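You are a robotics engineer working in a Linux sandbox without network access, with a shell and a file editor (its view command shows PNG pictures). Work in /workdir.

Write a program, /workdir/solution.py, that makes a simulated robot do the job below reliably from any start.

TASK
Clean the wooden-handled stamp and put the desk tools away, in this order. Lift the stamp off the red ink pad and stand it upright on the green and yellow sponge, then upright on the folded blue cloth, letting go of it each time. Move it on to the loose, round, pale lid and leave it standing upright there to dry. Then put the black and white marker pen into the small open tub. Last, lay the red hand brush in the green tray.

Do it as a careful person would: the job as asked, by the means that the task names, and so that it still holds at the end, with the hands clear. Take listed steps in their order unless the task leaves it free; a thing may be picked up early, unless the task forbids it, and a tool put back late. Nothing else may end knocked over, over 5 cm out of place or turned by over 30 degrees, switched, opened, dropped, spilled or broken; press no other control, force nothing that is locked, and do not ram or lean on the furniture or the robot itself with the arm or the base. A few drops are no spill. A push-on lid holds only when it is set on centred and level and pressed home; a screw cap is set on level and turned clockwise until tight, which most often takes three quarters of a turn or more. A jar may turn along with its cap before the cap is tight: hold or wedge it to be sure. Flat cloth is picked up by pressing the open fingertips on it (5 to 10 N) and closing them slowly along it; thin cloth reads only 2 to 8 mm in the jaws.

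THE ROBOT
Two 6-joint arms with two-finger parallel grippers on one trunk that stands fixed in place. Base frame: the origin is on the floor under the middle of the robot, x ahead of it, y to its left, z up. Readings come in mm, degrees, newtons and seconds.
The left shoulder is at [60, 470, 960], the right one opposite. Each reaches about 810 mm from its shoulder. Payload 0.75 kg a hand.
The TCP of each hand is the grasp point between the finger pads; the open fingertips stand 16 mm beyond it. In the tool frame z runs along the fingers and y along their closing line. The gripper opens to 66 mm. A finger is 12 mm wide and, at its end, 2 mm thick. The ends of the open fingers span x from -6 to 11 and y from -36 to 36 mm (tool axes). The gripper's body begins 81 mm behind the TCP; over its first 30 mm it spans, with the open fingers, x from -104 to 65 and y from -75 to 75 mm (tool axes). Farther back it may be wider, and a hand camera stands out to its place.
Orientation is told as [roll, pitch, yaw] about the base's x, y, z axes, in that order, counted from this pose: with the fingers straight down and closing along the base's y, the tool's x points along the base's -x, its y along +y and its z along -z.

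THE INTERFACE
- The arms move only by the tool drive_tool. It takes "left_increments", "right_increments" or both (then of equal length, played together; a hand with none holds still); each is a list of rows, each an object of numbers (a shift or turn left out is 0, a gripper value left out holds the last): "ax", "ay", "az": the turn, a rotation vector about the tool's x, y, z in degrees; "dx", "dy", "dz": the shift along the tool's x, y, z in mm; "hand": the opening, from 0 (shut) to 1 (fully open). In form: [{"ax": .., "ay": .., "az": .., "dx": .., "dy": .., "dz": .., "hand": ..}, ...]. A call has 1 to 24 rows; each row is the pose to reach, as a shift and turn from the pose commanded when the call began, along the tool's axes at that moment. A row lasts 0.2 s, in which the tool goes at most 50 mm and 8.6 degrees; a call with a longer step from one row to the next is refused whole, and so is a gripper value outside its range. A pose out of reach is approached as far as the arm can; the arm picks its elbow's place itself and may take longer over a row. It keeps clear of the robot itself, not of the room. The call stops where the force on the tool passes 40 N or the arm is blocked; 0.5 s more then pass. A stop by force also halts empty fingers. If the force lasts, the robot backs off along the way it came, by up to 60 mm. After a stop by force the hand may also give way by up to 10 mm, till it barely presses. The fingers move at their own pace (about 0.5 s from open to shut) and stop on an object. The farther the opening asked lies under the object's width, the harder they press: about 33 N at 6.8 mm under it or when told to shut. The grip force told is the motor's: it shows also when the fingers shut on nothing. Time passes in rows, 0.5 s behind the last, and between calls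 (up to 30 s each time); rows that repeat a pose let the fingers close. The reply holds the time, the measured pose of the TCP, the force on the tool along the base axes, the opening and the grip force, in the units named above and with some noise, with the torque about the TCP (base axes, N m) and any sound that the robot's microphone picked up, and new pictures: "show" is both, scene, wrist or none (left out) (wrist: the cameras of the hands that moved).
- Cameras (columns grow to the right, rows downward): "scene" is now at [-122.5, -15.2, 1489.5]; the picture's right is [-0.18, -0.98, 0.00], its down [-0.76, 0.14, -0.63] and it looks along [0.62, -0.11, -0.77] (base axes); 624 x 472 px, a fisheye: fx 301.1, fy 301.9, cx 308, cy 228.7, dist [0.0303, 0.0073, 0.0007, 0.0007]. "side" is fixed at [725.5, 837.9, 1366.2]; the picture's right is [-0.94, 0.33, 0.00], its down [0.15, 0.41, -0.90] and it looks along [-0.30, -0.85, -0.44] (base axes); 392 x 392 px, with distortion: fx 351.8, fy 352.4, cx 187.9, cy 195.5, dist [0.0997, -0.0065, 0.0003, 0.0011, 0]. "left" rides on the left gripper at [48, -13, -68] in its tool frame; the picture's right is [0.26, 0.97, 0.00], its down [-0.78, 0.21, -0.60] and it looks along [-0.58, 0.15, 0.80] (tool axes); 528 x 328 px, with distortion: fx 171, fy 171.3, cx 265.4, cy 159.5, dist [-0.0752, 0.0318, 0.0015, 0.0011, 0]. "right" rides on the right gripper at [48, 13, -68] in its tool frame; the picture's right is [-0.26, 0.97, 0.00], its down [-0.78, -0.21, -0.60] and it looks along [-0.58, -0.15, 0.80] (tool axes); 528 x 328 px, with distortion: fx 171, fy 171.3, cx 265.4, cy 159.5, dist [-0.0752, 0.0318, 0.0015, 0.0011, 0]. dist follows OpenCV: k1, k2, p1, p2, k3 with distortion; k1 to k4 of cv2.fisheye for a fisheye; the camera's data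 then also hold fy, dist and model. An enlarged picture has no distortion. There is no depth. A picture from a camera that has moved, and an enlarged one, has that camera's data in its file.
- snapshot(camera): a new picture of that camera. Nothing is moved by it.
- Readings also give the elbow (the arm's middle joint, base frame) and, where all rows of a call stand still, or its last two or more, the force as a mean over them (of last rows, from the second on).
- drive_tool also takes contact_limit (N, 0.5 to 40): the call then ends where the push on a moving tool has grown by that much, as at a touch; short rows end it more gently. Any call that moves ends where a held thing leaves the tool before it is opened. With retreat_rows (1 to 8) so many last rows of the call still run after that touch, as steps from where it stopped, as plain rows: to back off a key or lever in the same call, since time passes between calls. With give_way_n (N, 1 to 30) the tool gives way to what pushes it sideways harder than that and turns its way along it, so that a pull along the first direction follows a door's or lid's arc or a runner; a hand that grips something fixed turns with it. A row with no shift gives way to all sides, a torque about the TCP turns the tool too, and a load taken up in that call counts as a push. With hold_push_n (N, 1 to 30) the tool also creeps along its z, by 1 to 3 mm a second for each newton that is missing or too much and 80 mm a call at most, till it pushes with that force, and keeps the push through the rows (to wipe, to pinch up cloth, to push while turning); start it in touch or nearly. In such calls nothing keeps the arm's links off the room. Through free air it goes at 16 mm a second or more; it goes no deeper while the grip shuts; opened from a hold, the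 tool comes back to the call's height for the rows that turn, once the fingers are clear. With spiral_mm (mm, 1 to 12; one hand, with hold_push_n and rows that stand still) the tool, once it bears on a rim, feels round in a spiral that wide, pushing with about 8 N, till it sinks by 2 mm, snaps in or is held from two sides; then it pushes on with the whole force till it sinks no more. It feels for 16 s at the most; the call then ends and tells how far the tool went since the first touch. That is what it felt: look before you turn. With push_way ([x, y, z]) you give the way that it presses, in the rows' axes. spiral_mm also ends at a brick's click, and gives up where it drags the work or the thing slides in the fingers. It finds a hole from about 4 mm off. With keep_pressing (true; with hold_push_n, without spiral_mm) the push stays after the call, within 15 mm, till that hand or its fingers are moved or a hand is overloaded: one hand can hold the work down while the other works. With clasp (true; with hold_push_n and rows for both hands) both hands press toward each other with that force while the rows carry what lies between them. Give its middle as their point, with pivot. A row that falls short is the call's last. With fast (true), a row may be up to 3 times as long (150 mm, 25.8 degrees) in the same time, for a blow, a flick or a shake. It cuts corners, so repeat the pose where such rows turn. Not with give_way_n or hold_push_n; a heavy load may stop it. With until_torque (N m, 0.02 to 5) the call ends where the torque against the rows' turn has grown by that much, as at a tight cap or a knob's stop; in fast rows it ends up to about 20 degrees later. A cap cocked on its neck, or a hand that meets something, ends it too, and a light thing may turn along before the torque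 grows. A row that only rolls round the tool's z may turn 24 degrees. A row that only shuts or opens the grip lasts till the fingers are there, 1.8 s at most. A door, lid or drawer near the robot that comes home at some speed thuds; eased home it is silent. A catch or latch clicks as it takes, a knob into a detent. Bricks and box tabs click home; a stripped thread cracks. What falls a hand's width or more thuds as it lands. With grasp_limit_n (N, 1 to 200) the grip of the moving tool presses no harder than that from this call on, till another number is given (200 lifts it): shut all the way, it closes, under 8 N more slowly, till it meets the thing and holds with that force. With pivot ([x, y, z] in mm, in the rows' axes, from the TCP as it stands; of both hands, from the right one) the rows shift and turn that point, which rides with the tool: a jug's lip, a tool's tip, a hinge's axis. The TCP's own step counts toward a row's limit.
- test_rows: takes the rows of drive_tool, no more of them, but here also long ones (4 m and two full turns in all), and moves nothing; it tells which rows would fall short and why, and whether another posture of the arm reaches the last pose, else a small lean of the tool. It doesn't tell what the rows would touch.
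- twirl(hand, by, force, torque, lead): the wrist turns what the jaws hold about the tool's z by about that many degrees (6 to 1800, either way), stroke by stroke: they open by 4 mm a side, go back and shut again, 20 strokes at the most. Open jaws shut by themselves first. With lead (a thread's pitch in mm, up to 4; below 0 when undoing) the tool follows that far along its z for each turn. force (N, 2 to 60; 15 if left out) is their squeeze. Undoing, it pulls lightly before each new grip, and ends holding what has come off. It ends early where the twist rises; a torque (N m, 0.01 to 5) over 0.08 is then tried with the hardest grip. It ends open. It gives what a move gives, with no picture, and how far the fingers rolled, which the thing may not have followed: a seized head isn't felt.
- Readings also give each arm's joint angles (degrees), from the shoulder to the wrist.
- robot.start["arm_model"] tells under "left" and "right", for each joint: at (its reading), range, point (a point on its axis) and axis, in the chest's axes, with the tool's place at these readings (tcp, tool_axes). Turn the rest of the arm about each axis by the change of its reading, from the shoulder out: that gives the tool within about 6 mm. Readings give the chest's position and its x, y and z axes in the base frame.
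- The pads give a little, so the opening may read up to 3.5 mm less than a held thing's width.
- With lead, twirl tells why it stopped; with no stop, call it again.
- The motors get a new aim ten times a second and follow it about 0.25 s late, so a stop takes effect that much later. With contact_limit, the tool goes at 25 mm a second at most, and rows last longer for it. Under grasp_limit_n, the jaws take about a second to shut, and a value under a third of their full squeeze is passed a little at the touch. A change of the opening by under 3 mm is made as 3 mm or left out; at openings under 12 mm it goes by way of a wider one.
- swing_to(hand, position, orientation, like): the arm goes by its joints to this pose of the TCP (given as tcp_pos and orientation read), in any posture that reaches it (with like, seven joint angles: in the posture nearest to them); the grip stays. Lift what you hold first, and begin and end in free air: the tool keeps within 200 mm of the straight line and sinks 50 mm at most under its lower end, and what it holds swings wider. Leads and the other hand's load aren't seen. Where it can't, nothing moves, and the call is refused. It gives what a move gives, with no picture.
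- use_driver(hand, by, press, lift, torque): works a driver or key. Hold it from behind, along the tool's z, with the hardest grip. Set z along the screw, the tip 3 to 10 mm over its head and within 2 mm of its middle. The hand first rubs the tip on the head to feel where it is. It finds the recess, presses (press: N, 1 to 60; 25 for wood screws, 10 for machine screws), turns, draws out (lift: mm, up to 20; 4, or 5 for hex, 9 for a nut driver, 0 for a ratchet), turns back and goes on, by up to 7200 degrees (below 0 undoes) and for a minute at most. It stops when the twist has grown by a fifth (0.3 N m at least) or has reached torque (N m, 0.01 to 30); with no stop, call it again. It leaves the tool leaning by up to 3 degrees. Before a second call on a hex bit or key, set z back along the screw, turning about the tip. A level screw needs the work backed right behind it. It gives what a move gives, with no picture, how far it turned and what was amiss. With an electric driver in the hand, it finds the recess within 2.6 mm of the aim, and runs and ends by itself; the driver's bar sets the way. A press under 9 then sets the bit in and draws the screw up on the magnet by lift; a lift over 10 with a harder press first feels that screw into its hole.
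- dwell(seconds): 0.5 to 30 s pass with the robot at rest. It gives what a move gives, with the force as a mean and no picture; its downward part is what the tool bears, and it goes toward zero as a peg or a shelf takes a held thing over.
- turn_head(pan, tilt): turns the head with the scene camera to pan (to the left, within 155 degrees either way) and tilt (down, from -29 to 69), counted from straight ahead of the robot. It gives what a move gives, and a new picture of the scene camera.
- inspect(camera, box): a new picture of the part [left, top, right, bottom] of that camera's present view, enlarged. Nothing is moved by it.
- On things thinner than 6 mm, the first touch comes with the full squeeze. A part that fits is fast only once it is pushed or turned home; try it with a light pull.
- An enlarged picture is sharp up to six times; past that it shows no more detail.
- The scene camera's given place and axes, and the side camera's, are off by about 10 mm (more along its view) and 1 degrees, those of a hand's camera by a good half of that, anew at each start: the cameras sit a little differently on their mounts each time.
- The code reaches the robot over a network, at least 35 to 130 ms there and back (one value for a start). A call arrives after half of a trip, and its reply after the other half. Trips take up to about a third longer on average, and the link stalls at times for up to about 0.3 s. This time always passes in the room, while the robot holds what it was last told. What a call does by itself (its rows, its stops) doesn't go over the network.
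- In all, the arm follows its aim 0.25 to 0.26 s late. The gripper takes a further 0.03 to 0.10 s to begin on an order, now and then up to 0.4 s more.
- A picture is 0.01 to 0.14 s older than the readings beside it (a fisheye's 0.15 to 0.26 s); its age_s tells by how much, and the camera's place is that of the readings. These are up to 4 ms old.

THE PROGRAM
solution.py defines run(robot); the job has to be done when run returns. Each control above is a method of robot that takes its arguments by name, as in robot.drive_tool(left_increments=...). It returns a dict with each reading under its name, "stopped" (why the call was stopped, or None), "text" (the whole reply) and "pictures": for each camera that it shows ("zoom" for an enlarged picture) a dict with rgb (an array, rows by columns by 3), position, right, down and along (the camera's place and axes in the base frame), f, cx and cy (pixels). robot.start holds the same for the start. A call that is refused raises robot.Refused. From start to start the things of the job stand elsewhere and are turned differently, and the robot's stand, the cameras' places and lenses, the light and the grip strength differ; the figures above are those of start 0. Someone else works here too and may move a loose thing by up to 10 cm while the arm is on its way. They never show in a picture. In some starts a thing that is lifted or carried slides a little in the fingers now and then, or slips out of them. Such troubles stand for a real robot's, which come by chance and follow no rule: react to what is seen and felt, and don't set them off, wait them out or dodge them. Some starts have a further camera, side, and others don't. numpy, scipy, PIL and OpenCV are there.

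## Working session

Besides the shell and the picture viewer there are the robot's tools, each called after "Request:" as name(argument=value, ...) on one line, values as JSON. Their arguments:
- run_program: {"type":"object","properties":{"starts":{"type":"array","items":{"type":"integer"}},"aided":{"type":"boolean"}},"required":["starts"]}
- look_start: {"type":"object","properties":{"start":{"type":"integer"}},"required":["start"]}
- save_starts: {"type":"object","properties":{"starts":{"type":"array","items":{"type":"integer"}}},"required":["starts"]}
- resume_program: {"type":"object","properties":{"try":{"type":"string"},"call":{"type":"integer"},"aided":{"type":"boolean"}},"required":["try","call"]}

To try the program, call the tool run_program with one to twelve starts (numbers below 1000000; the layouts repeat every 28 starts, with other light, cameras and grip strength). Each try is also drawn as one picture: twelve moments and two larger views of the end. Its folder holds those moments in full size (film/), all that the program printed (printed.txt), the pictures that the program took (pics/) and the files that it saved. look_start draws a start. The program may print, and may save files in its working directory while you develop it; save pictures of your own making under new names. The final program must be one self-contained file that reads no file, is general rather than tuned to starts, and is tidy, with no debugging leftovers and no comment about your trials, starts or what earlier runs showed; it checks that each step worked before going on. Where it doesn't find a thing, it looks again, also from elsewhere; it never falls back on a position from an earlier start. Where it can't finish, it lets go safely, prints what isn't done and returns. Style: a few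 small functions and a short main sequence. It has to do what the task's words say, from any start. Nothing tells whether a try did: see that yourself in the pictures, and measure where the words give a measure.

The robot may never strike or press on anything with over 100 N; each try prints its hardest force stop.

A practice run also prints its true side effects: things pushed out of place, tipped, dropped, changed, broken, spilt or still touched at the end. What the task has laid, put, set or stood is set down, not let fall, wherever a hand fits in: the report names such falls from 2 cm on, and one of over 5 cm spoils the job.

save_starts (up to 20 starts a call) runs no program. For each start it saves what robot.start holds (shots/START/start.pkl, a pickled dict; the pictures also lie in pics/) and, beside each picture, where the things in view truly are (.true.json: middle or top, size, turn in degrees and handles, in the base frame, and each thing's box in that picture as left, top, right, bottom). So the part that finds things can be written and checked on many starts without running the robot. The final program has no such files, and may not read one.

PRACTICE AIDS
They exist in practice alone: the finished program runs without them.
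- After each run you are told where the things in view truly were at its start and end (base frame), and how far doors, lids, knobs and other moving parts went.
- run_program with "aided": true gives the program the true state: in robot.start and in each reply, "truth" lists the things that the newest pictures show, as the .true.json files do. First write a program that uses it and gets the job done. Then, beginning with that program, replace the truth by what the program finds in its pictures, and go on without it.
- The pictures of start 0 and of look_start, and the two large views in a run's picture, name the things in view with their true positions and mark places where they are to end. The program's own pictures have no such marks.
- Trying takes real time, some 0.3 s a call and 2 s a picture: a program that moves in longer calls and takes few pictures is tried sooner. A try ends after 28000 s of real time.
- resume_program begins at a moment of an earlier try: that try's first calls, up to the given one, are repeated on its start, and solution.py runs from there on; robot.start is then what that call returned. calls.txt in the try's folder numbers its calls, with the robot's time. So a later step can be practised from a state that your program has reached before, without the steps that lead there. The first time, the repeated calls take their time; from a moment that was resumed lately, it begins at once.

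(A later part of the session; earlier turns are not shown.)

```bash
cd /workdir && sed -n 420,900p dev/main.py
```

```text
    """Keeps track of where the things are."""

    TILES = [np.array([470.0, y, DESK]) for y in (230, -150, -530)]

    def __init__(self, robot):
        self.robot, self.places, self.heights, self.tried = robot, {}, {"stamp": DESK + 14}, []
        self.arms = [Arm(robot, "left", 1, 15), Arm(robot, "right", -1, -100)]
        for arm in self.arms:
            arm.look()
        self.camera = robot.turn_head(pan=-15, tilt=50)["pictures"]["scene"]

    def look(self, point, radius):
        """An enlarged view from the fisheye scene camera."""
        camera, offset = self.camera, point - self.camera["position"]
        across = np.array([offset @ camera["right"], offset @ camera["down"]])
        angle = np.arctan2(np.hypot(*across), offset @ camera["along"])
        middle = [camera["cx"], camera["cy"]] + camera["f"] * angle * across / (np.hypot(*across) + 1e-9)
        half = camera["f"] * np.arctan(radius / np.linalg.norm(offset))
        box = np.clip([middle - half, middle + half], 0, camera["rgb"].shape[1::-1])
        return View(self.robot.inspect(camera="scene", box=box.astype(int).ravel().tolist())["pictures"]["zoom"])

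    def park_arms(self):
        for arm in self.arms:
            arm.park()

    def clear_views(self):
        """Views of the whole desk with the arms out of the way."""
        self.park_arms()
        return [(self.look(tile, 330), tile, 380) for tile in self.TILES]

    def ever_wider_views(self, name):
        """Where the thing was, then the whole desk, then from above with each hand."""
        if name in self.places:
            yield [(self.look(self.places[name].p, 230), self.places[name].p, 200)]
        yield self.clear_views()
        for tile in self.TILES:
            arm = self.arms[int(tile[1] < 0)]
            arm.go(Pose(tile + [-130, 0, 260], facing(0)))
            views = [(arm.look(), tile, 380)]
            arm.park()
            yield views

    def spot(self, name, views, sure=0.42):
        """Note a thing's place if these views show it; a poorer match will do where it was before."""
        lookalike = LOOKALIKES.get(name)
        if lookalike in self.places:
            for view, _, _ in views:
                view.blank(SHAPES[lookalike], self.places[lookalike])
        height = self.heights.get(name, DESK)
        score, pose = best(search(view, name, np.r_[point[:2], height], radius) for view, point, radius in views)
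        log_fit(name, min(views, key=lambda v: np.linalg.norm(v[1] - pose.p) if pose else 0)[0], SHAPES[name], score, pose)  #DBG
        found = score > sure or score > 0.25 and name in self.places and apart(pose, self.places[name]) < 20
        if found:
            self.places[name] = pose
        return found

    def glance(self, name):
        """A view of a thing that the hand may partly hide; its place is brought up to date if it shows."""
        view = self.look(self.places[name].p + 50 * UP, 230)
        self.spot(name, [(view, self.places[name].p, 200)], sure=0.3)
        return view

    def survey(self):
        views = self.clear_views()
        for name in SHAPES:
            self.spot(name, views, sure=0.7 if name == "core" else 0.42)

    def forget(self, name):
        self.places.pop(name, None)
        self.heights[name] = min(self.heights.get(name, DESK), DESK + 14)

    def find(self, name):
        if not any(self.spot(name, views) for views in self.ever_wider_views(name)):
            raise Mishap(f"the {name} is nowhere to be seen")
        return self.places[name]


# ---------------------------------------------------------------- grasps and settings

FLOORS = {"sponge": 32, "cloth": 20, "lid": 9, "tub": 4, "tray": 4}  # over the desk


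def stamp_grasps(arm, stamp):
    """By the knob; a fallen stamp so that the hand can stand it up."""
    knob, axis = placed([0, 0, 61], stamp), stamp.R[:, 2]
    if is_upright(stamp):
        return [Pose(knob, arm.pointing(knob, tilt)) for tilt in (30, 40, 50, 60)]
    return [Pose(knob, facing(bearing(axis), max(68 - slant(axis), -28)))]


def pen_grasps(arm, pen):
    """Near either end, with the long part toward the tool's x."""
    return [Pose(placed([43 * end, 0, 16], pen), facing(bearing(end * pen.R[:, 0]))) for end in (-1, 1)]


def brush_grasps(arm, brush):
    """Where it balances; a fallen brush by the root of its handle."""
    point, tilts = ([-20, 0, 66], (0, 22)) if is_upright(brush) else ([40, 0, 66], (0, 0))
    return [Pose(placed(point, brush), facing(bearing(end * brush.R[:, 0]), tilt)) for end in (-1, 1) for tilt in tilts]


def tool_over(spot, foot, axes):
    """The tool's pose that puts a point of the held thing on a spot."""
    return Pose(spot - axes @ foot, axes)


def tilt_for(axis):
    """The tilt of the fingers that makes an axis of the held thing point up."""
    return np.degrees(np.arctan2(-axis[0], -axis[2]))


def levelling_tilt(held):
    """The tilt of the fingers that levels a long thing."""
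    return tilt_for(-np.sign(held.R[0, 0]) * held.R[:, 0]) - 90


def stamp_setting(arm, held, place, heading):
    """On the middle of its place, or a little nearer if that is at the end of the arm's reach."""
    outward = turn(z=arm.azimuth(place.p))[:, 0]
    spot = place.p - outward * np.clip((place.p - arm.shoulder) @ outward - 720, 0, 30)
    return tool_over(spot, held.p, arm.pointing(spot, tilt_for(held.R[:, 2])))


def pen_setting(arm, held, tub, heading):
    """Leaning in the tub."""
    heading = arm.azimuth(tub.p) - 25 * arm.sign
    spot = tub.p + turn(z=heading) @ [-14, 0, 10]
    return tool_over(spot, placed([64 * np.sign(held.R[0, 0]), 0, 9], held), facing(heading, levelling_tilt(held) + 62))


def brush_setting(arm, held, tray, heading):
    """Along the tray, turned as little as need be, and toward its near side if it is far away."""
    heading += wrap(2 * (bearing(tray.R[:, 0]) - heading)) / 2
    inward = tray.R[:, 1] * np.sign((arm.shoulder - tray.p) @ tray.R[:, 1])
    spot = tray.p + inward * np.clip(np.hypot(*(tray.p - arm.shoulder)[:2]) - 540, 0, 36)
    foot = placed([-6, 0, 0], held) if is_upright(held) else placed([0, 0, 35], held) + [0, 0, 18]
    return tool_over(spot, foot, facing(heading, levelling_tilt(held)))


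# How each thing is handled: the ways to grasp and to set it, the distance from which the hand first looks at it, the
# jaws' opening as they come, the lift over its place before it goes down, how far it may seem turned in the hand, the
# swings between the fingers to look for, and how much more the hand sags when it sets the thing than when it grasps it.
Handling = namedtuple("Handling", "grasps setting distance opening hover slack swings sag")
HANDLING = {"stamp": Handling(stamp_grasps, stamp_setting, 135, 66, 45, 0.1, [0], 0),
            "pen": Handling(pen_grasps, pen_setting, 135, 38, 95, 5, [0, -10, 10], 10),
            "brush": Handling(brush_grasps, brush_setting, 150, 66, 70, 2, [0], 0)}
CARRY = 1025  # the TCP's height with a thing in the hand


def floor_of(desk, target):
    return at_height(desk.places[target], DESK + FLOORS[target])


def crowding(desk, name, grasp):
    """How far the tall things come into the room that the hand needs for a grasp."""
    tall = [placed([(x, 0, 0) for x in range(-half, half + 1, 10)], desk.places[other])
            for other, half in (("brush", 140), ("stamp", 10), ("tub", 20), ("core", 0)) if other != name and other in desk.places]
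    return max([0.0] + [110 - np.hypot(*(points - grasp.p).T[:2]).min() for points in tall])


def choose_grasp(desk, arms, name, thing, target):
    """The arm and the grasp that leave most reach and room at both ends of the way; another if that fails twice."""
    how = HANDLING[name]

    def cost(arm, grasp):
        setting = how.setting(arm, relative(thing, grasp), floor_of(desk, target), heading_of(grasp))
        ends = [(arm.stretch(end), abs(arm.to_polar(end)[5])) for end in (shifted(grasp, 20 * UP), shifted(setting, 30 * UP))]
        strain = sum(max(stretch - 545, 0) + max(stretch - 575, 0) + 3 * max(roll - 155, 0) + 0.03 * roll for stretch, roll in ends)
        return strain + crowding(desk, name, grasp) + 30 * (1 + grasp.R[2, 2]) + 0.02 * arm.stretch(grasp)

    options = [(cost(arm, grasp) + 70 * (desk.tried.count((name, target, arm, index)) // 2), arm, index)
               for arm in arms for index, grasp in enumerate(how.grasps(arm, thing))]
    log("   options", [(round(c), a.side[0], i) for c, a, i in options])  #DBG
    return min(options, key=lambda option: option[0])[1:]


# ---------------------------------------------------------------- picking up

def lookout(name, thing, grasp):
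    """The tool's pose from which the hand camera sees all of a thing."""
    axes = facing(heading_of(grasp), np.clip(tilt_for(grasp.R[2]), 0, 30))
    return Pose(placed(middle_of(SHAPES[name]), thing) - axes @ [-32, 0, HANDLING[name].distance], axes)


def sight(arm, name, expected, reach):
    """A thing's pose by the hand camera, with the slant taken out that the arm's sag adds."""
    view, shape = arm.look(), SHAPES[name] if is_upright(expected) else LYING[name]
    guesses = [Pose(expected.p, turn(z=yaw) @ expected.R) for yaw in (0, -8, 8)]
    depth = reach / 3 if name == "stamp" or is_upright(expected) else 2
    score, pose = fit(view, shape, guesses, (reach, depth), leeway_of(expected, 15, depth, 3))
    score /= max(view.share(shape, pose), 0.2)
    log_fit("hand:" + name, view, shape, score, pose, np.round(pose.p - expected.p, 1))  #DBG
    if score < 0.55 and reach > 30:
        score, pose = best([(score, pose), search(view, name, np.r_[expected.p[:2], DESK], 170, depth, 3)])
        log_fit("hand:search:" + name, view, shape, score, pose, np.round(pose.p - expected.p, 1))  #DBG
    if score < (0.3 if reach > 30 else -0.45):  # close up, the hand's shade spoils the colours
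        raise Mishap(f"the {name} is not where it was")
    level = turn(z=bearing(pose.R[:, 0])) if is_upright(pose) else pose.R
    pivot = relative(HANDLING[name].grasps(arm, pose)[0], pose).p
    return Pose(pose.p + (pose.R - level) @ pivot, level)


def approach(desk, arm, name, target):
    """Close in on a thing under the hand camera's eye; returns the thing's pose and the grasp."""
    grasps, thing = HANDLING[name].grasps, desk.places[name]
    for _ in range(3):
        choice = choose_grasp(desk, [arm], name, thing, target)[1]
        above, expected = lookout(name, thing, grasps(arm, thing)[choice]), thing
        if apart(arm.pose, above) > 80 or abs(wrap(heading_of(arm.pose) - heading_of(above))) > 30:
            arm.rise(1070)
            arm.go(at_height(above, 1080))
        arm.go(above)
        thing = sight(arm, name, expected, 60)
        if apart(thing, expected) < 60 and np.trace(thing.R @ expected.R.T) > 2.8:
            break
    else:
        raise Mishap(f"the {name} can't be made out")
    desk.tried.append((name, target, arm, choice))
    grasp = grasps(arm, thing)[choice]
    arm.go(shifted(grasp, -55 * grasp.R[:, 2]), 6)
    thing = sight(arm, name, thing, 18)
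    return thing, grasps(arm, thing)[choice]


def way_out(desk, pen, skew):
    """The sideways shift that takes the pen out from under the brush's handle."""
    if "brush" not in desk.places:
        return np.zeros(3)
    brush = shifted(desk.places["brush"], skew)
    points = placed([(x, 0, 0) for x in range(-67, 68, 10)], relative(pen, brush))
    side = np.sign(points[:, 1].mean())
    return side * brush.R[:, 1] * max([0.0] + [42 - side * y for x, y, _ in points if abs(x) < 165])


def check_hold(arm, name):
    if not 10 < arm.gap < 45:
        raise Mishap(f"the {name} is not in the hand")


def pick(desk, arm, name, target):
    """Take a thing up; returns its pose in the hand, and how the arm's readings differ from the scene camera's."""
    thing, grasp = approach(desk, arm, name, target)
    arm.grip(HANDLING[name].opening)
    grasp = at_height(grasp, max(grasp.p[2], DESK + 16))
    arm.go(shifted(grasp, -30 * grasp.R[:, 2]), 3)
    if name == "pen":
        arm.touch_down()
        thing = at_height(thing, arm.pose.p[2] - 16)
        arm.move(shifted(arm.pose, 3 * UP))  # so that the fingertips don't scrape
    else:
        arm.go(shifted(grasp, -12 * grasp.R[:, 2]))
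        arm.go(grasp, 6)
        thing = at_height(thing, np.clip(desk.places[name].p[2], thing.p[2] - 3, thing.p[2] + 12))
    arm.grip(0)
    log_truth(name, "grasped")  #DBG
    check_hold(arm, name)
    held, arm.taken_at = relative(thing, arm.pose), arm.pose
    skew = (thing.p - desk.places[name].p) * [1, 1, 0] * (apart(thing, desk.places[name]) < 60)
    aside = way_out(desk, thing, skew) if name == "pen" else np.zeros(3)
    if aside.any():
        arm.go(shifted(arm.pose, 22 * UP), 6)
        arm.go(shifted(arm.pose, aside))
    arm.rise(CARRY)
    log_truth(name, "lifted")  #DBG
    check_hold(arm, name)
    return held, skew + HANDLING[name].sag * UP


# ---------------------------------------------------------------- putting down

def line_up(desk, arm, name, target, held, skew):
    """Bring a held thing over its place, as the scene camera sees both; returns the tool's pose for setting it down."""
    how, heading = HANDLING[name], heading_of(arm.pose)
    for looks in range(6):
        setting = arm.within_reach(how.setting(arm, held, shifted(floor_of(desk, target), skew), heading), drop=60)
        hover = shifted(setting, how.hover * UP)
        if looks and apart(arm.pose, hover) < 6:
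            break
        height = max(hover.p[2] + 20, CARRY * (apart(arm.pose, hover) > 40))
        arm.rise(height)
        arm.go(at_height(hover, height))
        arm.go(hover, 5)
        check_hold(arm, name)
        swung = [Pose(arm.pose.p, arm.pose.R @ turn(y=swing)) for swing in how.swings]
        guesses = [Pose(placed(held.p, tool) - offset, tool.R @ held.R) for tool in swung for offset in (skew, skew * UP)]
        view = desk.glance(target)
        score, seen = fit(view, HELD[name], guesses, (48, 0), (20, 20, 0.1, how.slack, how.slack, 5))
        by_arm = Pose(placed(held.p, arm.pose), arm.pose.R @ held.R)  #DBG
        log_fit("held:" + name, view, HELD[name], score, seen, np.round(seen.p + skew - by_arm.p, 1), np.round(Rotation.from_matrix(seen.R @ by_arm.R.T).as_rotvec(degrees=True)))  #DBG
        if score > 0.06:
            held = relative(shifted(seen, skew), arm.pose)
    return setting


def put(desk, arm, name, target, held, skew):
    """Set a held thing down on its place; if it comes to bear at the wrong height or the place has moved, aim anew."""
    for _ in range(3):
        setting = line_up(desk, arm, name, target, held, skew)
        aimed_at = desk.places[target]
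        log_truth(name, "hover")  #DBG
        arm.go(shifted(setting, 22 * UP), step=10)
        if name == "pen":  # it would turn in the fingers before the touch is felt
            arm.go(setting, 4, step=5)
        else:
            arm.touch_down()
        check_hold(arm, name)
        log_truth(name, "down"); log("   dz %.1f" % (arm.pose.p[2] - setting.p[2]))  #DBG
        desk.glance(target)
        if abs(arm.pose.p[2] - setting.p[2]) < 15 and apart(desk.places[target], aimed_at) < 20:
            break
    let_go(arm)
    desk.heights[name], desk.places[name] = DESK + FLOORS[target], floor_of(desk, target)


def let_go(arm):
    arm.grip(min(66, arm.gap + 32))
    arm.taken_at = None
    arm.move(shifted(arm.pose, -55 * arm.pose.R[:, 2] + 35 * UP))
    arm.grip(66)
    arm.rise(1070)


def retreat(arm):
    """After a mishap: put back what is still in the hand, and get out of the way."""
    if arm.taken_at and arm.gap > 5:
        arm.rise(CARRY)
        arm.move(at_height(arm.taken_at, CARRY))
        arm.touch_down()
    if arm.gap < 60:
        let_go(arm)
    arm.park()


# ---------------------------------------------------------------- the job

def stamp_stands_on(desk, target):
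    place, stamp = desk.find(target), desk.find("stamp")
    room = {"sponge": (28, 18), "cloth": (55, 55), "lid": (18, 18)}[target]
    log("   offset", np.round(relative(stamp, place).p[:2], 1))  #DBG
    return is_upright(stamp) and all(abs(relative(stamp, place).p[:2]) < room)


def pen_leans_in(desk, target):
    """A black end sticks out of the tub or shows in its mouth, and no pen lies beside it."""
    desk.park_arms()  # they are black, too
    tub = desk.find(target)
    view, guesses = desk.look(tub.p + 40 * UP, 230), [Pose(tub.p, turn(z=yaw)) for yaw in PEN_IN_TUB.yaws]
    score = fit(view, PEN_IN_TUB, guesses, (8, 0), (5, 5, 3, 3, 3, 5))[0]
    log("   pen in tub %.2f" % score)  #DBG
    in_mouth = np.hypot(*(view.spots("sooty", DESK + 67) - tub.p).T[:2]) < 34
    return (score > 0.3 or in_mouth.sum() > 4) and search(view, "pen", tub.p, 200)[0] < 0.55


def brush_lies_in(desk, target):
    """By its two ends, or by the red in the tray's mouth where the wall hides too much of it."""
    tray = desk.find(target)
    view = desk.look(tray.p, 230)
    if desk.spot("brush", [(view, tray.p, 200)]):
        ends = placed([(-130, 0, 55), (142, 0, 70)], relative(desk.places["brush"], tray))
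        log("   ends", np.round(ends[:, :2]).tolist())  #DBG
        return (abs(ends[:, :2]) < [175, 92]).all()
    red = (view.spots("red", DESK + 40) - tray.p) @ tray.R
    along = red[(abs(red[:, :2]) < [175, 92]).all(1), 0]
    return len(along) > 0 and np.ptp(along) > 230


def is_in_place(desk, name, target):
    try:
        return {"stamp": stamp_stands_on, "pen": pen_leans_in, "brush": brush_lies_in}[name](desk, target)
    except (Mishap, desk.robot.Refused):
        return False


def transfer(desk, name, target):
    """Move a thing to its place, again if need be, until it is seen to be there."""
    for _ in range(6):
        try:
            desk.find(target)
            arm = choose_grasp(desk, desk.arms, name, desk.find(name), target)[0]
            log("==", name, target, arm.side)  #DBG
            desk.arms[arm is desk.arms[0]].park()
            put(desk, arm, name, target, *pick(desk, arm, name, target))
            log_truth(name, "left"); log_truth(target, "left")  #DBG
        except (Mishap, desk.robot.Refused) as mishap:
            print(f"{name} to {target}: {mishap}")
            desk.forget(name)
            for arm in desk.arms:
                retreat(arm)
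        if is_in_place(desk, name, target):
            print(f"The {name} is {'on' if name == 'stamp' else 'in'} the {target}.")
            return True
    return False


STEPS = [("stamp", "sponge"), ("stamp", "cloth"), ("stamp", "lid"), ("pen", "tub"), ("brush", "tray")]


def run(robot):
    desk = Desk(robot)
    desk.survey()
    todo = list(dropwhile(lambda step: transfer(desk, *step), STEPS))
    if not todo:
        todo = [step for step in STEPS[2:] if not (is_in_place(desk, *step) or transfer(desk, *step))]  # these must still hold
    desk.park_arms()
    print("Not done: " + ", ".join(f"{name} to {target}" for name, target in todo) if todo else "Done.")
```

```bash
cd /workdir && cat dev/d.sh dev/fits.py dev/sum.sh; cat dev/dbg.py; dev/d.sh 033_start199 | sed -n '/== pen/,$p' | cut -c1-220 | head -90
```

```text
#!/bin/bash
# d.sh RUN [from to] : compact debug log
grep -n "" /workdir/runs/$1/dbg.txt | grep -v ' tips ' | sed -E 's/  +/ /g; s/\[ /[/g; s/\.0([],)])/\1/g; s/ gap [0-9.]+ J/ J/' | cut -c1-150 | awk -F: -v a=${2:-1} -v b=${3:-9999} '$1>=a && $1<=b'
# usage: fits.py RUN names(comma, prefix) [cols] [w] [ids] [mask]
from tools import *
import sys,os; os.chdir('/workdir'); load_main(globals())
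ims=[];labs=[]
for run_ in sys.argv[1].split(','):
  L,F=load2('runs/'+run_); names=sys.argv[2].split(','); ids=eval(sys.argv[5]) if len(sys.argv)>5 else None
  for name,i,eye,parts,score,pose in F:
    if any(name.startswith(n) for n in names) and (not ids or i in ids):
        v=View(L[i][1]['pictures']['zoom']); v.eye=eye
        im=overlay(v,[(Shape(parts,[],0,0),None if pose is None else Pose(*pose),(0,255,0))])
        if len(sys.argv)>6: im=np.vstack([im,paint(v)])
        ims.append(im); labs.append(f'{i} {name} {score:.2f}')
mont(ims,'m.png',int(sys.argv[3]),int(sys.argv[4]),labs)
#!/bin/bash
# sum.sh RUN : order of steps, the stamp's true rests, mishaps
for r in /workdir/runs/$1_*; do echo "${r##*start}:" $(grep -h '^==\|truth left\|PRINT\|STOP\|Error' $r/dbg.txt | grep -v 'PRINT The\|left sponge\|left cloth\|left lid\|left tub\|left tray' | sed -E 's/truth left [a-z]+//; s/\.0([],)])/\1/g; s/== [a-z]+ //; s/ left/ L/; s/ right/ R/; s/[(),]//g' | cut -c1-70 | tr '\n' ';'); done


# ---- development wrapper
import pickle, traceback
_f = open('dbg.txt', 'w'); LOG = []; FITS = []; TRUTH = {}
NAMES = {'stamp':'rubber stamp','sponge':'sponge','cloth':'folded cleaning cloth','lid':'lid','tub':'small bowl cover tub','pen':'marker pen','brush':'hand brush','tray':'display tray'}
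np.set_printoptions(suppress=True, precision=1)
def log(*a): _f.write(' '.join(map(str, a)) + '\n'); _f.flush()
def log_move(arm, goal):
    import sys
    f = sys._getframe(2); names = []
    while f and len(names) < 2 and f.f_code.co_name != '_run': names.append(f'{f.f_code.co_name}'); f = f.f_back
    r = arm.reading; h = arm.side; p = arm.pose
    log(f"   m#{len(LOG)-1}", '<'.join(names), h[0], 't=%.0f' % r['time'], np.round(p.p).astype(int), 'e', np.round(p.p - goal.p, 1), np.round(Rotation.from_matrix(p.R @ goal.R.T).as_rotvec(degrees=True)).astype(int), 'F', np.round(r[h+'_ft_force']).astype(int), 'gap', arm.gap, 'J', np.round(r[h+'_joint angles']).astype(int)[[0,1,3,4,5,6]])
def true_of(name):
    t = TRUTH.get(NAMES.get(name.split(':')[-1]))
    return None if t is None else (t.get('centre', t.get('top')), t.get('yaw'), t.get('tilt'))
def log_truth(name, tag):
    if TRUTH: log('   truth', tag, name, true_of(name))
def log_fit(name, view, shape, score, pose, *more):
    FITS.append((name, view.id, view.eye, [(c, np.array(q)) for c, q in shape.parts], score, None if pose is None else tuple(pose)))
    log(f'   fit#{view.id}', name, '%.2f' % score, None if pose is None else (np.round(pose.p).astype(int).tolist(), round(bearing(pose.R[:, 0]))), *more, true_of(name) if TRUTH and name != 'tips' else '')
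class Recorder:
    def __init__(s, r): s.r = r; s.start = r.start; s.Refused = r.Refused; LOG.append(('start', r.start, {}))
    def __getattr__(s, n):
        def call(**kw):
            rep = getattr(s.r, n)(**kw)
            for t in rep.get('truth', []) or []:
                k = 'small bowl cover tub' if t['name'] == 'tub' else t['name']
                if 'centre' in t or k not in TRUTH or 'centre' not in TRUTH[k]: TRUTH[k] = t
            for p in (rep.get('pictures') or {}).values(): p['id'] = len(LOG)
            LOG.append((n, rep, kw)); return rep
        return call
_run = run; _print = print
def print(*a): _print(*a); log('PRINT', *a)
def run(robot):
    try: _run(Recorder(robot))
    except Exception: log(traceback.format_exc()); raise
    finally: pickle.dump((LOG, FITS), open('log.pkl', 'wb'))
172:== pen tub right
173: options [(12, 'r', 0), (10, 'r', 1)]
174: m#120 go<approach r t=160 [243 -215 1090] e [0.1 -1.9 10.4] [2 -1 0] F [-7 -11 -10] J [54 -10 95 0 93 34]
175: m#121 go<approach r t=162 [243 -211 1009] e [0.5 1.7 4.6] [0 0 0] F [2 1 7] J [55 -7 108 0 79 34]
177: fit#122 hand:pen 0.89 ([285, -196, 855], 23) [-0.1 1.2 -4.7] ([268, -188, 869], 21, 0)
178: m#123 go<approach r t=164 [320 -183 921] e [-3.8 -4.2 -4.2] [-1 1 0] F [-11 -10 0] J [48 11 103 0 67 25]
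179: m#124 go<approach r t=165 [325 -179 925] e [1.1 -0.4 -0.3] [0 0 0] F [-8 -8 0] J [48 12 102 0 67 24]
181: fit#125 hand:pen 0.93 ([275, -194, 859], 23) [-9. 1.9 4.7] ([268, -188, 869], 21, 0)
182: grip 38 gap 38.1
183: m#127 go<pick r t=167 [319 -174 911] e [4.1 3.1 4.7] [1 0 0] F [3 2 6] J [49 12 104 0 63 25]
184: m#128 go<pick r t=168 [314 -177 905] e [-0.7 -0.2 -0.9] [0 0 0] F [2 3 7] J [49 12 105 0 63 26]
185: m#129 pick<transfer r t=171 [313 -177 885] e [0. 0. 0.] [0 0 0] F [3 2 7] J [49 14 107 0 59 26]
186: m#130 pick<transfer r t=174 [314 -176 875] e [0. 0. 0.] [0 0 0] F [1 0 6] J [49 15 108 0 58 26]
187: m#131 pick<transfer r t=177 [314 -176 875] e [0. 0. 0.] [0 0 0] F [3 2 12] J [49 15 108 0 58 26]
188: m#132 pick<transfer r t=178 [314 -176 875] e [0. 0. -3.] [0 0 0] F [-1 -4 4] J [49 15 108 0 58 26]
189: grip 0 gap 19.0
190: truth grasped pen ([268, -190, 869], 19, 1)
191: m#134 rise<pick r t=181 [313 -178 1007] e [-1.3 -0.8 -18. ] [-2 2 0] F [-1 0 -10] J [49 8 91 0 84 26]
192: m#135 rise<pick r t=182 [312 -178 1026] e [-0.4 -0.3 1. ] [0 0 0] F [0 -1 -10] J [49 7 88 0 88 26]
193: truth lifted pen ([265, -192, 1022], 21, 3)
194: m#136 rise<line_up r t=184 [312 -178 1101] e [-0.3 -0.1 4.8] [1 0 0] F [-5 -6 -11] J [49 7 73 0 101 26]
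195: m#137 go<line_up r t=187 [584 -187 1113] e [-4. -0.3 16.4] [1 -1 0] F [-5 -2 3] J [19 16 79 52 38 -62]
196: m#138 go<line_up r t=188 [591 -187 1078] e [2.5 0.1 1.9] [0 0 0] F [4 0 6] J [19 18 82 57 35 -69]
197: fit#139 tub 0.57 ([571, -215, 860], -1) ([539, -206, 894], -124, 0)
198: fit#139 held:pen 0.16 ([654, -213, 1022], 59) [56.1 -18.8 -0.8] [5. -6. 0.] ([588, -205, 1043], 41, 66)
199: m#140 rise<line_up r t=190 [592 -188 1085] e [0.6 -0.9 -13.6] [-1 1 0] F [-14 -4 -6] J [19 18 80 53 37 -64]
200: m#141 go<line_up r t=191 [530 -162 1091] e [5.1 1.2 -7.5] [0 0 0] F [18 8 2] J [26 11 86 35 38 -45]
201: m#142 go<line_up r t=192 [525 -163 1078] e [-0.5 0.3 -0.7] [-1 0 0] F [19 8 3] J [26 10 89 37 36 -48]
202: fit#143 tub 0.56 ([571, -215, 860], -2) ([539, -206, 894], -124, 0)
203: fit#143 held:pen 0.12 ([608, -189, 1021], 66) [25.3 5.8 0.7] [2. -6. 1.] ([516, -183, 1044], 44, 57)
204: m#144 rise<line_up r t=193 [523 -164 1093] e [-1.6 -1.1 -6.8] [0 0 0] F [0 0 -9] J [26 10 87 34 39 -45]
205: m#145 go<line_up r t=194 [501 -163 1108] e [1.7 -0.1 7.8] [1 -1 0] F [16 7 2] J [28 6 87 27 42 -37]
206: m#146 go<line_up r t=195 [496 -163 1085] e [-3.7 0.3 5.5] [0 0 0] F [12 5 6] J [29 6 90 28 40 -39]
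207: m#147 go<line_up r t=196 [497 -163 1086] e [-2.6 0.5 6.4] [0 -1 0] F [1 1 4] J [28 6 91 29 39 -39]
208: m#148 go<line_up r t=197 [498 -164 1085] e [-1. -0.9 4.9] [0 0 0] F [-2 0 4] J [28 7 91 29 39 -39]
209: m#149 go<line_up r t=198 [500 -164 1079] e [0.5 -0.5 -0.8] [0 0 0] F [-6 -1 0] J [28 7 91 29 39 -39]
210: fit#150 tub 0.47 ([571, -214, 860], -1) ([539, -206, 894], -124, 0)
211: fit#150 held:pen 0.05 ([575, -186, 1024], 72) [-6. 7. 3.8] [3. -6. 1.] ([488, -184, 1046], 45, 53)
212: truth hover pen ([488, -184, 1046], 45, 53)
213: m#151 go<put r t=201 [500 -163 1010] e [1.5 -0.2 3.1] [0 0 0] F [3 1 7] J [28 10 100 40 29 -52]
214: m#152 go<put r t=203 [498 -161 985] e [-0.5 1.2 -0.3] [0 0 1] F [3 1 6] J [28 12 102 46 26 -59]
215: truth down pen ([490, -185, 951], 45, 52)
216: dz -0.3
217: fit#153 tub 0.45 ([572, -214, 860], 0) ([539, -206, 894], -124, 0)
218: grip 50.7 gap 50.7
219: m#155 let_go<put r t=206 [476 -194 1035] e [1.5 1.1 -20.3] [-1 2 0] F [7 6 -4] J [26 3 104 37 35 -50]
220: grip 66 gap 66.0
221: m#157 rise<let_go r t=208 [474 -195 1067] e [-1. -1.2 -3. ] [0 0 0] F [-1 1 -9] J [26 2 99 32 41 -44]
222: truth left pen ([519, -151, 869], 28, 12)
223: truth left tub ([540, -207, 894], -125, 0)
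224: m#159 park<park_arms r t=215 [9 -725 1142] e [-6.7 -3.8 -18.3] [3 -3 0] F [1 0 -10] J [-103 -14 90 2 108 -2]
225: fit#160 tub 0.58 ([572, -215, 860], 2) ([540, -207, 894], -125, 0)
226: pen in tub 0.00
227: fit#162 tub 0.59 ([572, -215, 860], 2) ([540, -207, 894], -125, 0)
228: fit#163 pen 0.58 ([551, -154, 864], 28) ([519, -151, 869], 28, 12)
229: options [(906, 'l', 0), (913, 'l', 1), (142, 'r', 0), (207, 'r', 1)]
230:== pen tub right
231: options [(142, 'r', 0), (207, 'r', 1)]
232: m#166 go<approach r t=229 [566 -145 1058] e [-0.7 -0.1 -21.7] [14 -25 0] F [-22 -14 -11] J [33 32 48 -2 72 -174]
233: m#167 go<approach r t=230 [565 -144 1010] e [-1.8 1.7 1.1] [12 -19 0] F [-16 -10 -5] J [33 37 48 0 73 -175]
235: fit#168 hand:pen 0.61 ([524, -160, 858], 28) [-27. -5.6 -6.4] ([519, -151, 869], 28, 12)
236: m#169 go<approach r t=232 [489 -182 914] e [3.7 -2.4 -13.6] [-1 1 0] F [19 12 0] J [34 36 64 0 81 -175]
237: m#170 go<approach r t=233 [486 -181 923] e [0.5 -0.8 -4.2] [0 1 0] F [18 13 -1] J [34 35 64 0 81 -174]
239: fit#171 hand:pen 0.05 ([519, -156, 858], 29) [-4.3 3.6 1. ] ([519, -151, 869], 28, 12)
240: grip 38 gap 37.7
241: m#173 go<pick r t=235 [481 -176 911] e [-0.3 0.9 4.7] [0 0 0] F [19 11 1] J [35 35 67 0 78 -174]
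242: m#174 go<pick r t=236 [481 -176 907] e [-0.2 0.8 1.4] [0 0 0] F [17 12 2] J [35 35 68 0 77 -174]
243: m#175 pick<transfer r t=239 [483 -174 887] e [0. 0. 0.] [0 0 0] F [5 3 6] J [35 35 72 0 71 -174]
244: m#176 pick<transfer r t=242 [483 -174 880] e [0. 0. 0.] [0 0 0] F [2 1 10] J [35 35 72 0 70 -174]
245: m#177 pick<transfer r t=245 [483 -174 880] e [0. 0. 0.] [0 0 0] F [0 -1 9] J [35 35 72 0 70 -174]
246: m#178 pick<transfer r t=246 [483 -174 880] e [0. 0. -3.] [0 0 0] F [-5 -3 4] J [35 35 72 0 70 -174]
247: grip 0 gap 18.7
248: truth grasped pen ([521, -153, 869], 27, 13)
249: m#180 rise<pick r t=254 [463 -187 1002] e [-1. 0.8 -23.4] [-2 2 0] F [-1 -1 -9] J [35 28 61 0 92 -174]
250: m#181 rise<pick r t=255 [456 -192 1025] e [1.3 0.8 -0.2] [0 0 0] F [-2 -1 -10] J [35 26 60 0 95 -174]
251: truth lifted pen ([491, -170, 1013], 28, 12)
252: m#182 rise<line_up r t=256 [426 -212 1094] e [-0. 0.5 -0.1] [0 0 0] F [-1 0 -11] J [35 20 56 0 104 -174]
253: m#184 go<line_up r t=263 [554 -198 1117] e [-4.4 -3.2 22.6] [1 -2 0] F [7 2 5] J [19 10 86 51 39 -63]
254: m#185 go<line_up r t=264 [560 -198 1079] e [0.9 -3.2 4.7] [0 0 -1] F [3 0 7] J [19 12 90 54 36 -67]
255: m#186 go<line_up r t=266 [559 -194 1072] e [0.1 0.1 -2.1] [0 0 0] F [-4 -1 1] J [19 13 90 55 35 -68]
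256: fit#187 tub 0.00 None ([524, -188, 1089], 68, 62)
257: fit#187 held:pen 0.51 ([621, -220, 1019], -131) [34.2 -24. 0.1] [3. -1. -1.] ([558, -210, 1037], -137, 66)
258: m#188 rise<line_up r t=267 [559 -194 1081] e [-0.1 0.2 -12.9] [-1 1 0] F [-11 -4 -7] J [19 13 87 51 38 -63]
259: m#189 go<line_up r t=268 [530 -167 1088] e [3.3 2.8 -5.7] [-1 0 0] F [19 6 3] J [25 10 89 42 36 -52]
260: m#190 go<line_up r t=269 [526 -168 1073] e [-0.8 1.2 -0.8] [0 0 0] F [19 8 3] J [25 10 93 46 33 -57]
261: fit#191 tub -0.36 ([777, -254, 860], 0) ([490, -160, 1090], 66, 59)
262: fit#191 held:pen 0.51 ([581, -199, 1020], -129) [-5.2 -3.4 -0.4] [7. -6. 1.] ([523, -185, 1037], -136, 63)
263: m#192 rise<line_up r t=270 [524 -169 1086] e [-2.2 -0.6 -6. ] [0 0 0] F [0 1 -11] J [25 9 91 43 35 -54]
264: m#193 go<line_up r t=271 [532 -164 1114] e [-3. -3.6 21.7] [1 -2 0] F [-18 -9 -10] J [26 12 77 26 47 -37]
265: m#194 go<line_up r t=272 [536 -160 1078] e [0.9 -0.3 6.1] [0 0 0] F [-1 0 4] J [26 14 80 28 44 -40]
```

```bash
cd /workdir && dev/d.sh 033_start204 | sed -n '/== brush/,$p' | cut -c1-240
```

```text
203:== brush tray right
204: options [(81, 'r', 0), (53, 'r', 1), (83, 'r', 2), (115, 'r', 3)]
205: m#140 go<approach r t=203 [366 -481 1080] e [-0.5 -3.4 -0.1] [-2 1 -1] F [1 -2 7] J [-14 -10 100 19 92 -94]
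206: m#141 go<approach r t=205 [367 -475 1051] e [0.4 2.6 1. ] [0 0 0] F [2 0 7] J [-15 -10 106 22 87 -98]
208: fit#142 hand:brush 0.78 ([384, -357, 836], -102) [1.1 18.8 -24.4] ([383, -387, 899], 79, 0)
209: m#143 go<approach r t=207 [387 -356 951] e [1.9 -1.3 -0.4] [0 0 0] F [3 -2 7] J [7 -4 119 25 59 -83]
211: fit#144 hand:brush 0.25 ([387, -334, 834], -105) [1.8 19.7 -0.4] ([383, -387, 899], 79, 0)
212: grip 66 gap 65.9
213: m#146 go<pick r t=209 [390 -326 928] e [0.8 -0.7 0.5] [0 0 0] F [4 -1 6] J [13 -1 120 25 52 -76]
214: m#147 go<pick r t=210 [390 -318 911] e [-0.6 0.9 -0.6] [0 0 0] F [2 -1 6] J [14 2 121 25 49 -76]
215: m#148 go<pick r t=212 [392 -314 901] e [0.3 0.1 0.6] [0 0 0] F [4 -2 6] J [15 3 121 26 47 -76]
216: grip 0 gap 33.1
217: truth grasped brush ([380, -386, 899], 79, 1)
218: m#150 rise<pick r t=214 [389 -315 1008] e [-2.7 -2. -17.1] [-1 2 0] F [-1 1 -12] J [15 -4 108 20 69 -66]
219: m#151 rise<pick r t=216 [389 -315 1025] e [0.4 0.3 -0.2] [0 0 0] F [1 0 -12] J [15 -5 105 20 72 -65]
220: truth lifted brush ([377, -385, 1023], 80, 3)
221: m#152 go<line_up r t=218 [587 -237 1041] e [0.3 -2.7 15.7] [4 -11 -1] F [-30 -9 -13] J [16 36 45 23 83 -84]
222: m#153 go<line_up r t=219 [589 -233 988] e [2. 0.9 -0. ] [3 -5 0] F [-30 -10 -10] J [16 41 44 23 85 -84]
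223: fit#154 tray 0.66 ([622, -284, 860], 98) ([619, -284, 880], -83, 0)
224: fit#154 held:brush 0.36 ([623, -295, 934], -77) [28. -2.5 0.2] [0. -0. 4.] ([608, -303, 983], 103, 10)
225: m#155 rise<line_up r t=221 [585 -234 990] e [3.4 2.2 -20.3] [0 0 0] F [31 9 2] J [16 40 46 23 85 -84]
226: m#156 rise<line_up r t=222 [576 -237 1007] e [-1.7 0.8 -3.1] [0 1 0] F [12 4 -7] J [16 38 46 23 87 -83]
227: m#157 go<line_up r t=223 [561 -231 1014] e [1.1 -2.1 3.6] [1 -3 0] F [26 8 1] J [18 37 46 21 89 -80]
228: m#158 go<line_up r t=224 [557 -230 1009] e [-3.3 -0.9 19. ] [1 -2 0] F [-29 -10 -12] J [18 38 46 21 91 -78]
229: m#159 go<line_up r t=225 [559 -229 991] e [-0.9 -0.1 1.5] [0 0 0] F [-22 -8 -8] J [18 40 45 21 91 -79]
230: fit#160 tray 0.70 ([622, -284, 860], 98) ([619, -284, 880], -83, 0)
231: fit#160 held:brush 0.45 ([593, -300, 935], -81) [6.4 -4.9 -0.7] [-2. -1. -3.] ([576, -299, 989], 103, 3)
232: m#161 rise<line_up r t=226 [556 -230 991] e [4.6 2.6 -21. ] [0 1 0] F [30 9 1] J [18 40 46 21 91 -79]
233: m#162 rise<line_up r t=227 [547 -234 1012] e [-1.6 -0.1 0.1] [0 0 0] F [20 8 -1] J [18 37 46 21 94 -78]
234: m#163 go<line_up r t=228 [552 -228 1016] e [-0.9 -1.7 3.6] [0 -1 0] F [15 5 0] J [18 37 46 23 92 -78]
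235: m#164 go<line_up r t=230 [553 -228 992] e [0. -1.3 0.4] [0 0 0] F [27 9 4] J [18 37 51 23 88 -80]
236: fit#165 tray 0.67 ([622, -284, 860], 98) ([619, -284, 880], -83, 0)
237: fit#165 held:brush 0.47 ([585, -295, 935], -81) [-2.5 2. 0.2] [1. -0. 1.] ([570, -297, 987], 102, 6)
238: truth hover brush ([570, -297, 987], 102, 6)
239: m#166 go<put r t=232 [558 -226 965] e [1.9 1.4 21.6] [1 -2 0] F [5 1 5] J [18 37 56 23 81 -83]
240: m#167 put<transfer r t=235 [558 -226 928] e [0. 0. 0.] [0 0 0] F [5 2 3] J [18 38 61 24 76 -85]
241: m#168 put<transfer r t=238 [558 -225 906] e [0. 0. 0.] [0 0 0] F [6 2 6] J [18 39 64 24 72 -87]
242: m#169 put<transfer r t=241 [558 -224 903] e [0. 0. 0.] [0 0 0] F [6 3 7] J [18 39 64 24 71 -87]
243: truth down brush ([574, -296, 903], 101, 3)
244: dz -18.1
245: fit#170 tray 0.75 ([622, -284, 860], 98) ([619, -284, 880], -83, 0)
246: m#171 rise<line_up r t=243 [534 -235 976] e [-0.3 0.5 -31.4] [-1 3 0] F [-2 0 -12] J [18 33 61 23 84 -82]
247: m#172 rise<line_up r t=244 [523 -240 1007] e [-0.5 -0.1 -0.5] [0 0 0] F [-2 0 -11] J [18 30 60 23 87 -81]
248: m#173 go<line_up r t=246 [584 -235 1032] e [-3.7 -2. 24.5] [4 -10 0] F [-29 -7 -11] J [16 37 44 23 85 -83]
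249: m#174 go<line_up r t=247 [592 -233 991] e [4.2 -0.4 3.4] [3 -7 0] F [-12 -5 -3] J [16 41 45 23 84 -83]
250: m#175 go<line_up r t=248 [588 -233 985] e [1.1 0.2 -2.5] [3 -6 0] F [5 1 1] J [16 41 46 23 84 -84]
251: fit#176 tray 0.68 ([622, -285, 860], 98) ([619, -284, 880], -83, 0)
252: fit#176 held:brush 0.35 ([628, -297, 931], -77) [33.7 -4.5 -0.7] [-2. -0. 5.] ([605, -304, 986], 102, 7)
253: m#177 rise<line_up r t=249 [579 -235 988] e [-0.4 1.7 -24.1] [-1 2 0] F [11 4 -7] J [16 40 46 23 86 -83]
254: m#178 rise<line_up r t=250 [569 -239 1012] e [-1. 0.4 -1. ] [0 0 0] F [-2 0 -10] J [16 38 45 23 89 -82]
255: m#179 go<line_up r t=252 [557 -232 1015] e [2.8 -1.4 2.4] [0 -1 0] F [13 4 -5] J [18 38 45 23 92 -79]
256: m#180 go<line_up r t=252 [554 -230 999] e [-0.6 -0.1 6.1] [0 0 0] F [28 8 4] J [18 37 49 23 89 -80]
257: m#181 go<line_up r t=254 [554 -230 993] e [-0.6 0.1 0.4] [0 0 0] F [27 8 4] J [18 37 50 23 88 -80]
258: fit#182 tray 0.67 ([622, -284, 860], 98) ([619, -284, 880], -83, 0)
259: fit#182 held:brush 0.42 ([594, -297, 934], -78) [6.6 -2. -0.3] [-1. -1. -1.] ([570, -301, 993], 102, 1)
260: m#183 rise<line_up r t=255 [547 -232 1008] e [0.3 1.4 -5.1] [0 0 0] F [29 10 2] J [18 35 51 23 90 -80]
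261: m#184 go<line_up r t=256 [545 -230 1018] e [-2.9 -1.3 4.8] [0 0 0] F [-13 -4 -12] J [18 35 49 24 91 -79]
262: m#185 go<line_up r t=257 [549 -229 1004] e [1.1 -0.3 10.4] [0 -1 0] F [14 4 5] J [18 35 52 24 88 -80]
263: m#186 go<line_up r t=258 [548 -229 999] e [0.4 -0.2 6. ] [0 -1 0] F [9 2 5] J [18 35 53 24 87 -81]
264: m#187 go<line_up r t=259 [548 -229 996] e [1. -0.2 3.1] [0 -1 0] F [5 2 6] J [18 35 53 24 87 -81]
265: fit#188 tray 0.67 ([622, -284, 860], 98) ([619, -284, 880], -83, 0)
266: fit#188 held:brush 0.41 ([588, -296, 937], -79) [-0.4 -0.1 -0.1] [-0. -1. -1.] ([564, -300, 995], 101, 2)
267: truth hover brush ([564, -300, 995], 101, 2)
268: m#189 go<put r t=262 [548 -229 946] e [-0.2 -0.1 0.5] [0 0 0] F [5 1 4] J [18 36 61 25 80 -84]
269: m#190 put<transfer r t=265 [548 -228 910] e [0. 0. 0.] [0 0 0] F [5 1 4] J [18 38 65 25 74 -87]
270: m#191 put<transfer r t=268 [548 -227 903] e [0. 0. 0.] [0 0 0] F [4 1 7] J [18 38 66 26 73 -88]
271: m#192 put<transfer r t=271 [548 -227 902] e [0. 0. 0.] [0 0 0] F [6 2 9] J [18 38 66 26 73 -88]
272: truth down brush ([564, -299, 903], 101, 1)
273: dz -21.0
274: fit#193 tray 0.74 ([622, -284, 860], 98) ([618, -284, 880], -82, 0)
275: m#194 rise<line_up r t=273 [526 -237 976] e [-3. -0. -31.4] [-1 3 0] F [-3 0 -12] J [17 32 62 25 85 -83]
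276: m#195 rise<line_up r t=274 [518 -240 1008] e [0.2 1.2 0.1] [0 0 0] F [-2 1 -11] J [17 30 60 25 89 -81]
277: m#196 go<line_up r t=275 [585 -235 1030] e [-1.8 -2.3 23. ] [4 -10 0] F [-29 -8 -11] J [16 37 44 23 85 -83]
278: m#197 go<line_up r t=277 [590 -235 995] e [3.3 -1.6 7.4] [3 -8 0] F [7 2 6] J [16 40 46 23 83 -84]
279: m#198 go<line_up r t=278 [588 -233 987] e [1.5 -0. -0.3] [3 -7 0] F [3 1 3] J [17 41 46 23 84 -84]
280: fit#199 tray 0.67 ([614, -285, 860], 100) ([611, -285, 880], -81, 0)
281: fit#199 held:brush 0.38 ([632, -297, 933], -76) [37.1 -4.2 -0.8] [-3. -1. 5.] ([604, -305, 990], 101, 6)
282: m#200 rise<line_up r t=279 [576 -236 1000] e [1.3 3.4 -24.8] [0 2 0] F [31 10 2] J [17 39 46 23 86 -83]
283: m#201 rise<line_up r t=280 [564 -240 1022] e [-2.7 -0.3 -3. ] [0 1 0] F [3 2 -10] J [16 36 47 23 89 -82]
284: m#202 go<line_up r t=282 [547 -236 1026] e [4.5 -2.5 1. ] [0 -1 0] F [16 4 -4] J [17 36 46 24 94 -80]
285: m#203 go<line_up r t=283 [542 -233 996] e [-1. 0.1 2.5] [0 0 0] F [31 9 4] J [18 35 54 24 88 -82]
286: fit#204 tray 0.69 ([613, -285, 860], 99) ([611, -285, 880], -81, 0)
287: fit#204 held:brush 0.41 ([587, -299, 936], -75) [8.4 -1.6 -0.1] [-0. -2. -0.] ([559, -304, 998], 103, 1)
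288: m#205 rise<line_up r t=284 [535 -235 1014] e [-0.4 1.2 -0.5] [0 0 0] F [18 7 -3] J [18 33 54 24 90 -82]
289: m#206 go<line_up r t=285 [534 -234 1014] e [0.1 -1.9 0.2] [0 0 0] F [18 6 -2] J [18 33 54 24 90 -81]
290: m#207 go<line_up r t=286 [535 -232 997] e [1.1 -0.4 3.2] [0 0 0] F [26 6 4] J [18 32 58 25 86 -83]
291: fit#208 tray 0.68 ([613, -285, 860], 99) ([611, -285, 880], -81, 0)
292: fit#208 held:brush 0.41 ([581, -297, 937], -76) [0.1 -0.1 -0. ] [-0. -1. -1.] ([552, -303, 998], 102, 1)
293: truth hover brush ([552, -303, 998], 102, 1)
294: m#209 go<put r t=289 [532 -231 955] e [-1.6 1.7 8.7] [0 -1 0] F [-4 0 -5] J [18 32 66 26 78 -87]
295: m#210 put<transfer r t=292 [534 -230 930] e [0. 0. 0.] [0 0 0] F [6 2 4] J [18 33 70 26 73 -90]
296: m#211 put<transfer r t=295 [536 -229 909] e [0. 0. 0.] [0 0 0] F [9 2 7] J [18 34 73 27 69 -92]
297: m#212 put<transfer r t=298 [536 -229 909] e [0. 0. 0.] [0 0 0] F [8 2 8] J [18 34 73 28 69 -92]
298: truth down brush ([553, -300, 908], 102, 2)
299: dz -15.4
300: fit#213 tray 0.71 ([613, -285, 860], 100) ([610, -285, 880], -81, 0)
301: grip 64.4 gap 64.1
302: m#215 let_go<put r t=301 [533 -250 969] e [-4.3 2.1 -25. ] [-1 3 1] F [-3 1 -9] J [15 32 65 26 82 -88]
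303: grip 66 gap 64.4
304: m#217 rise<let_go r t=304 [505 -265 1068] e [2. -0.5 -2.2] [0 0 0] F [-3 -1 -10] J [14 24 58 26 95 -83]
305: truth left brush ([562, -300, 882], 109, 90)
306: truth left tray ([584, -288, 880], -78, 0)
307: fit#218 tray 0.85 ([587, -288, 860], 103) ([584, -288, 880], -78, 0)
308: fit#219 brush 0.60 ([541, -304, 844], -72) ([562, -300, 882], 109, 90)
309: ends [[127, 17], [-143, -20]]
310:PRINT The brush is in the tray.
311: fit#220 lid 0.75 ([441, 134, 860], 1) ([441, 135, 865], -90, 0)
312: fit#221 stamp 0.91 ([443, 133, 869], 71) ([445, 135, 908], -107, 0)
313: offset [1.8 -1. ]
314: m#223 park<park_arms r t=315 [6 -729 1148] e [-9.4 -8.2 -11.6] [2 -3 0] F [-3 -14 8] J [-104 -14 88 3 109 -3]
315: fit#224 tub 0.66 ([429, 24, 860], -1) ([429, 24, 894], 113, 0)
316: pen in tub 0.76
317: fit#226 tray 0.89 ([588, -288, 860], 103) ([584, -288, 880], -78, 0)
318: fit#227 brush 0.63 ([541, -304, 844], -72) ([562, -300, 882], 109, 90)
319: ends [[127, 17], [-143, -20]]
320:PRINT Done.
```

```bash
cd /workdir && python3 dev/fits.py 033_start199 held:pen 3 520 139,143,150 mask && cp m.png m1.png && python3 dev/fits.py 033_start204 hand:brush,held:brush 4 400 142,144,154,165 mask && cp m.png m2.png
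```

```text
(no output)
```

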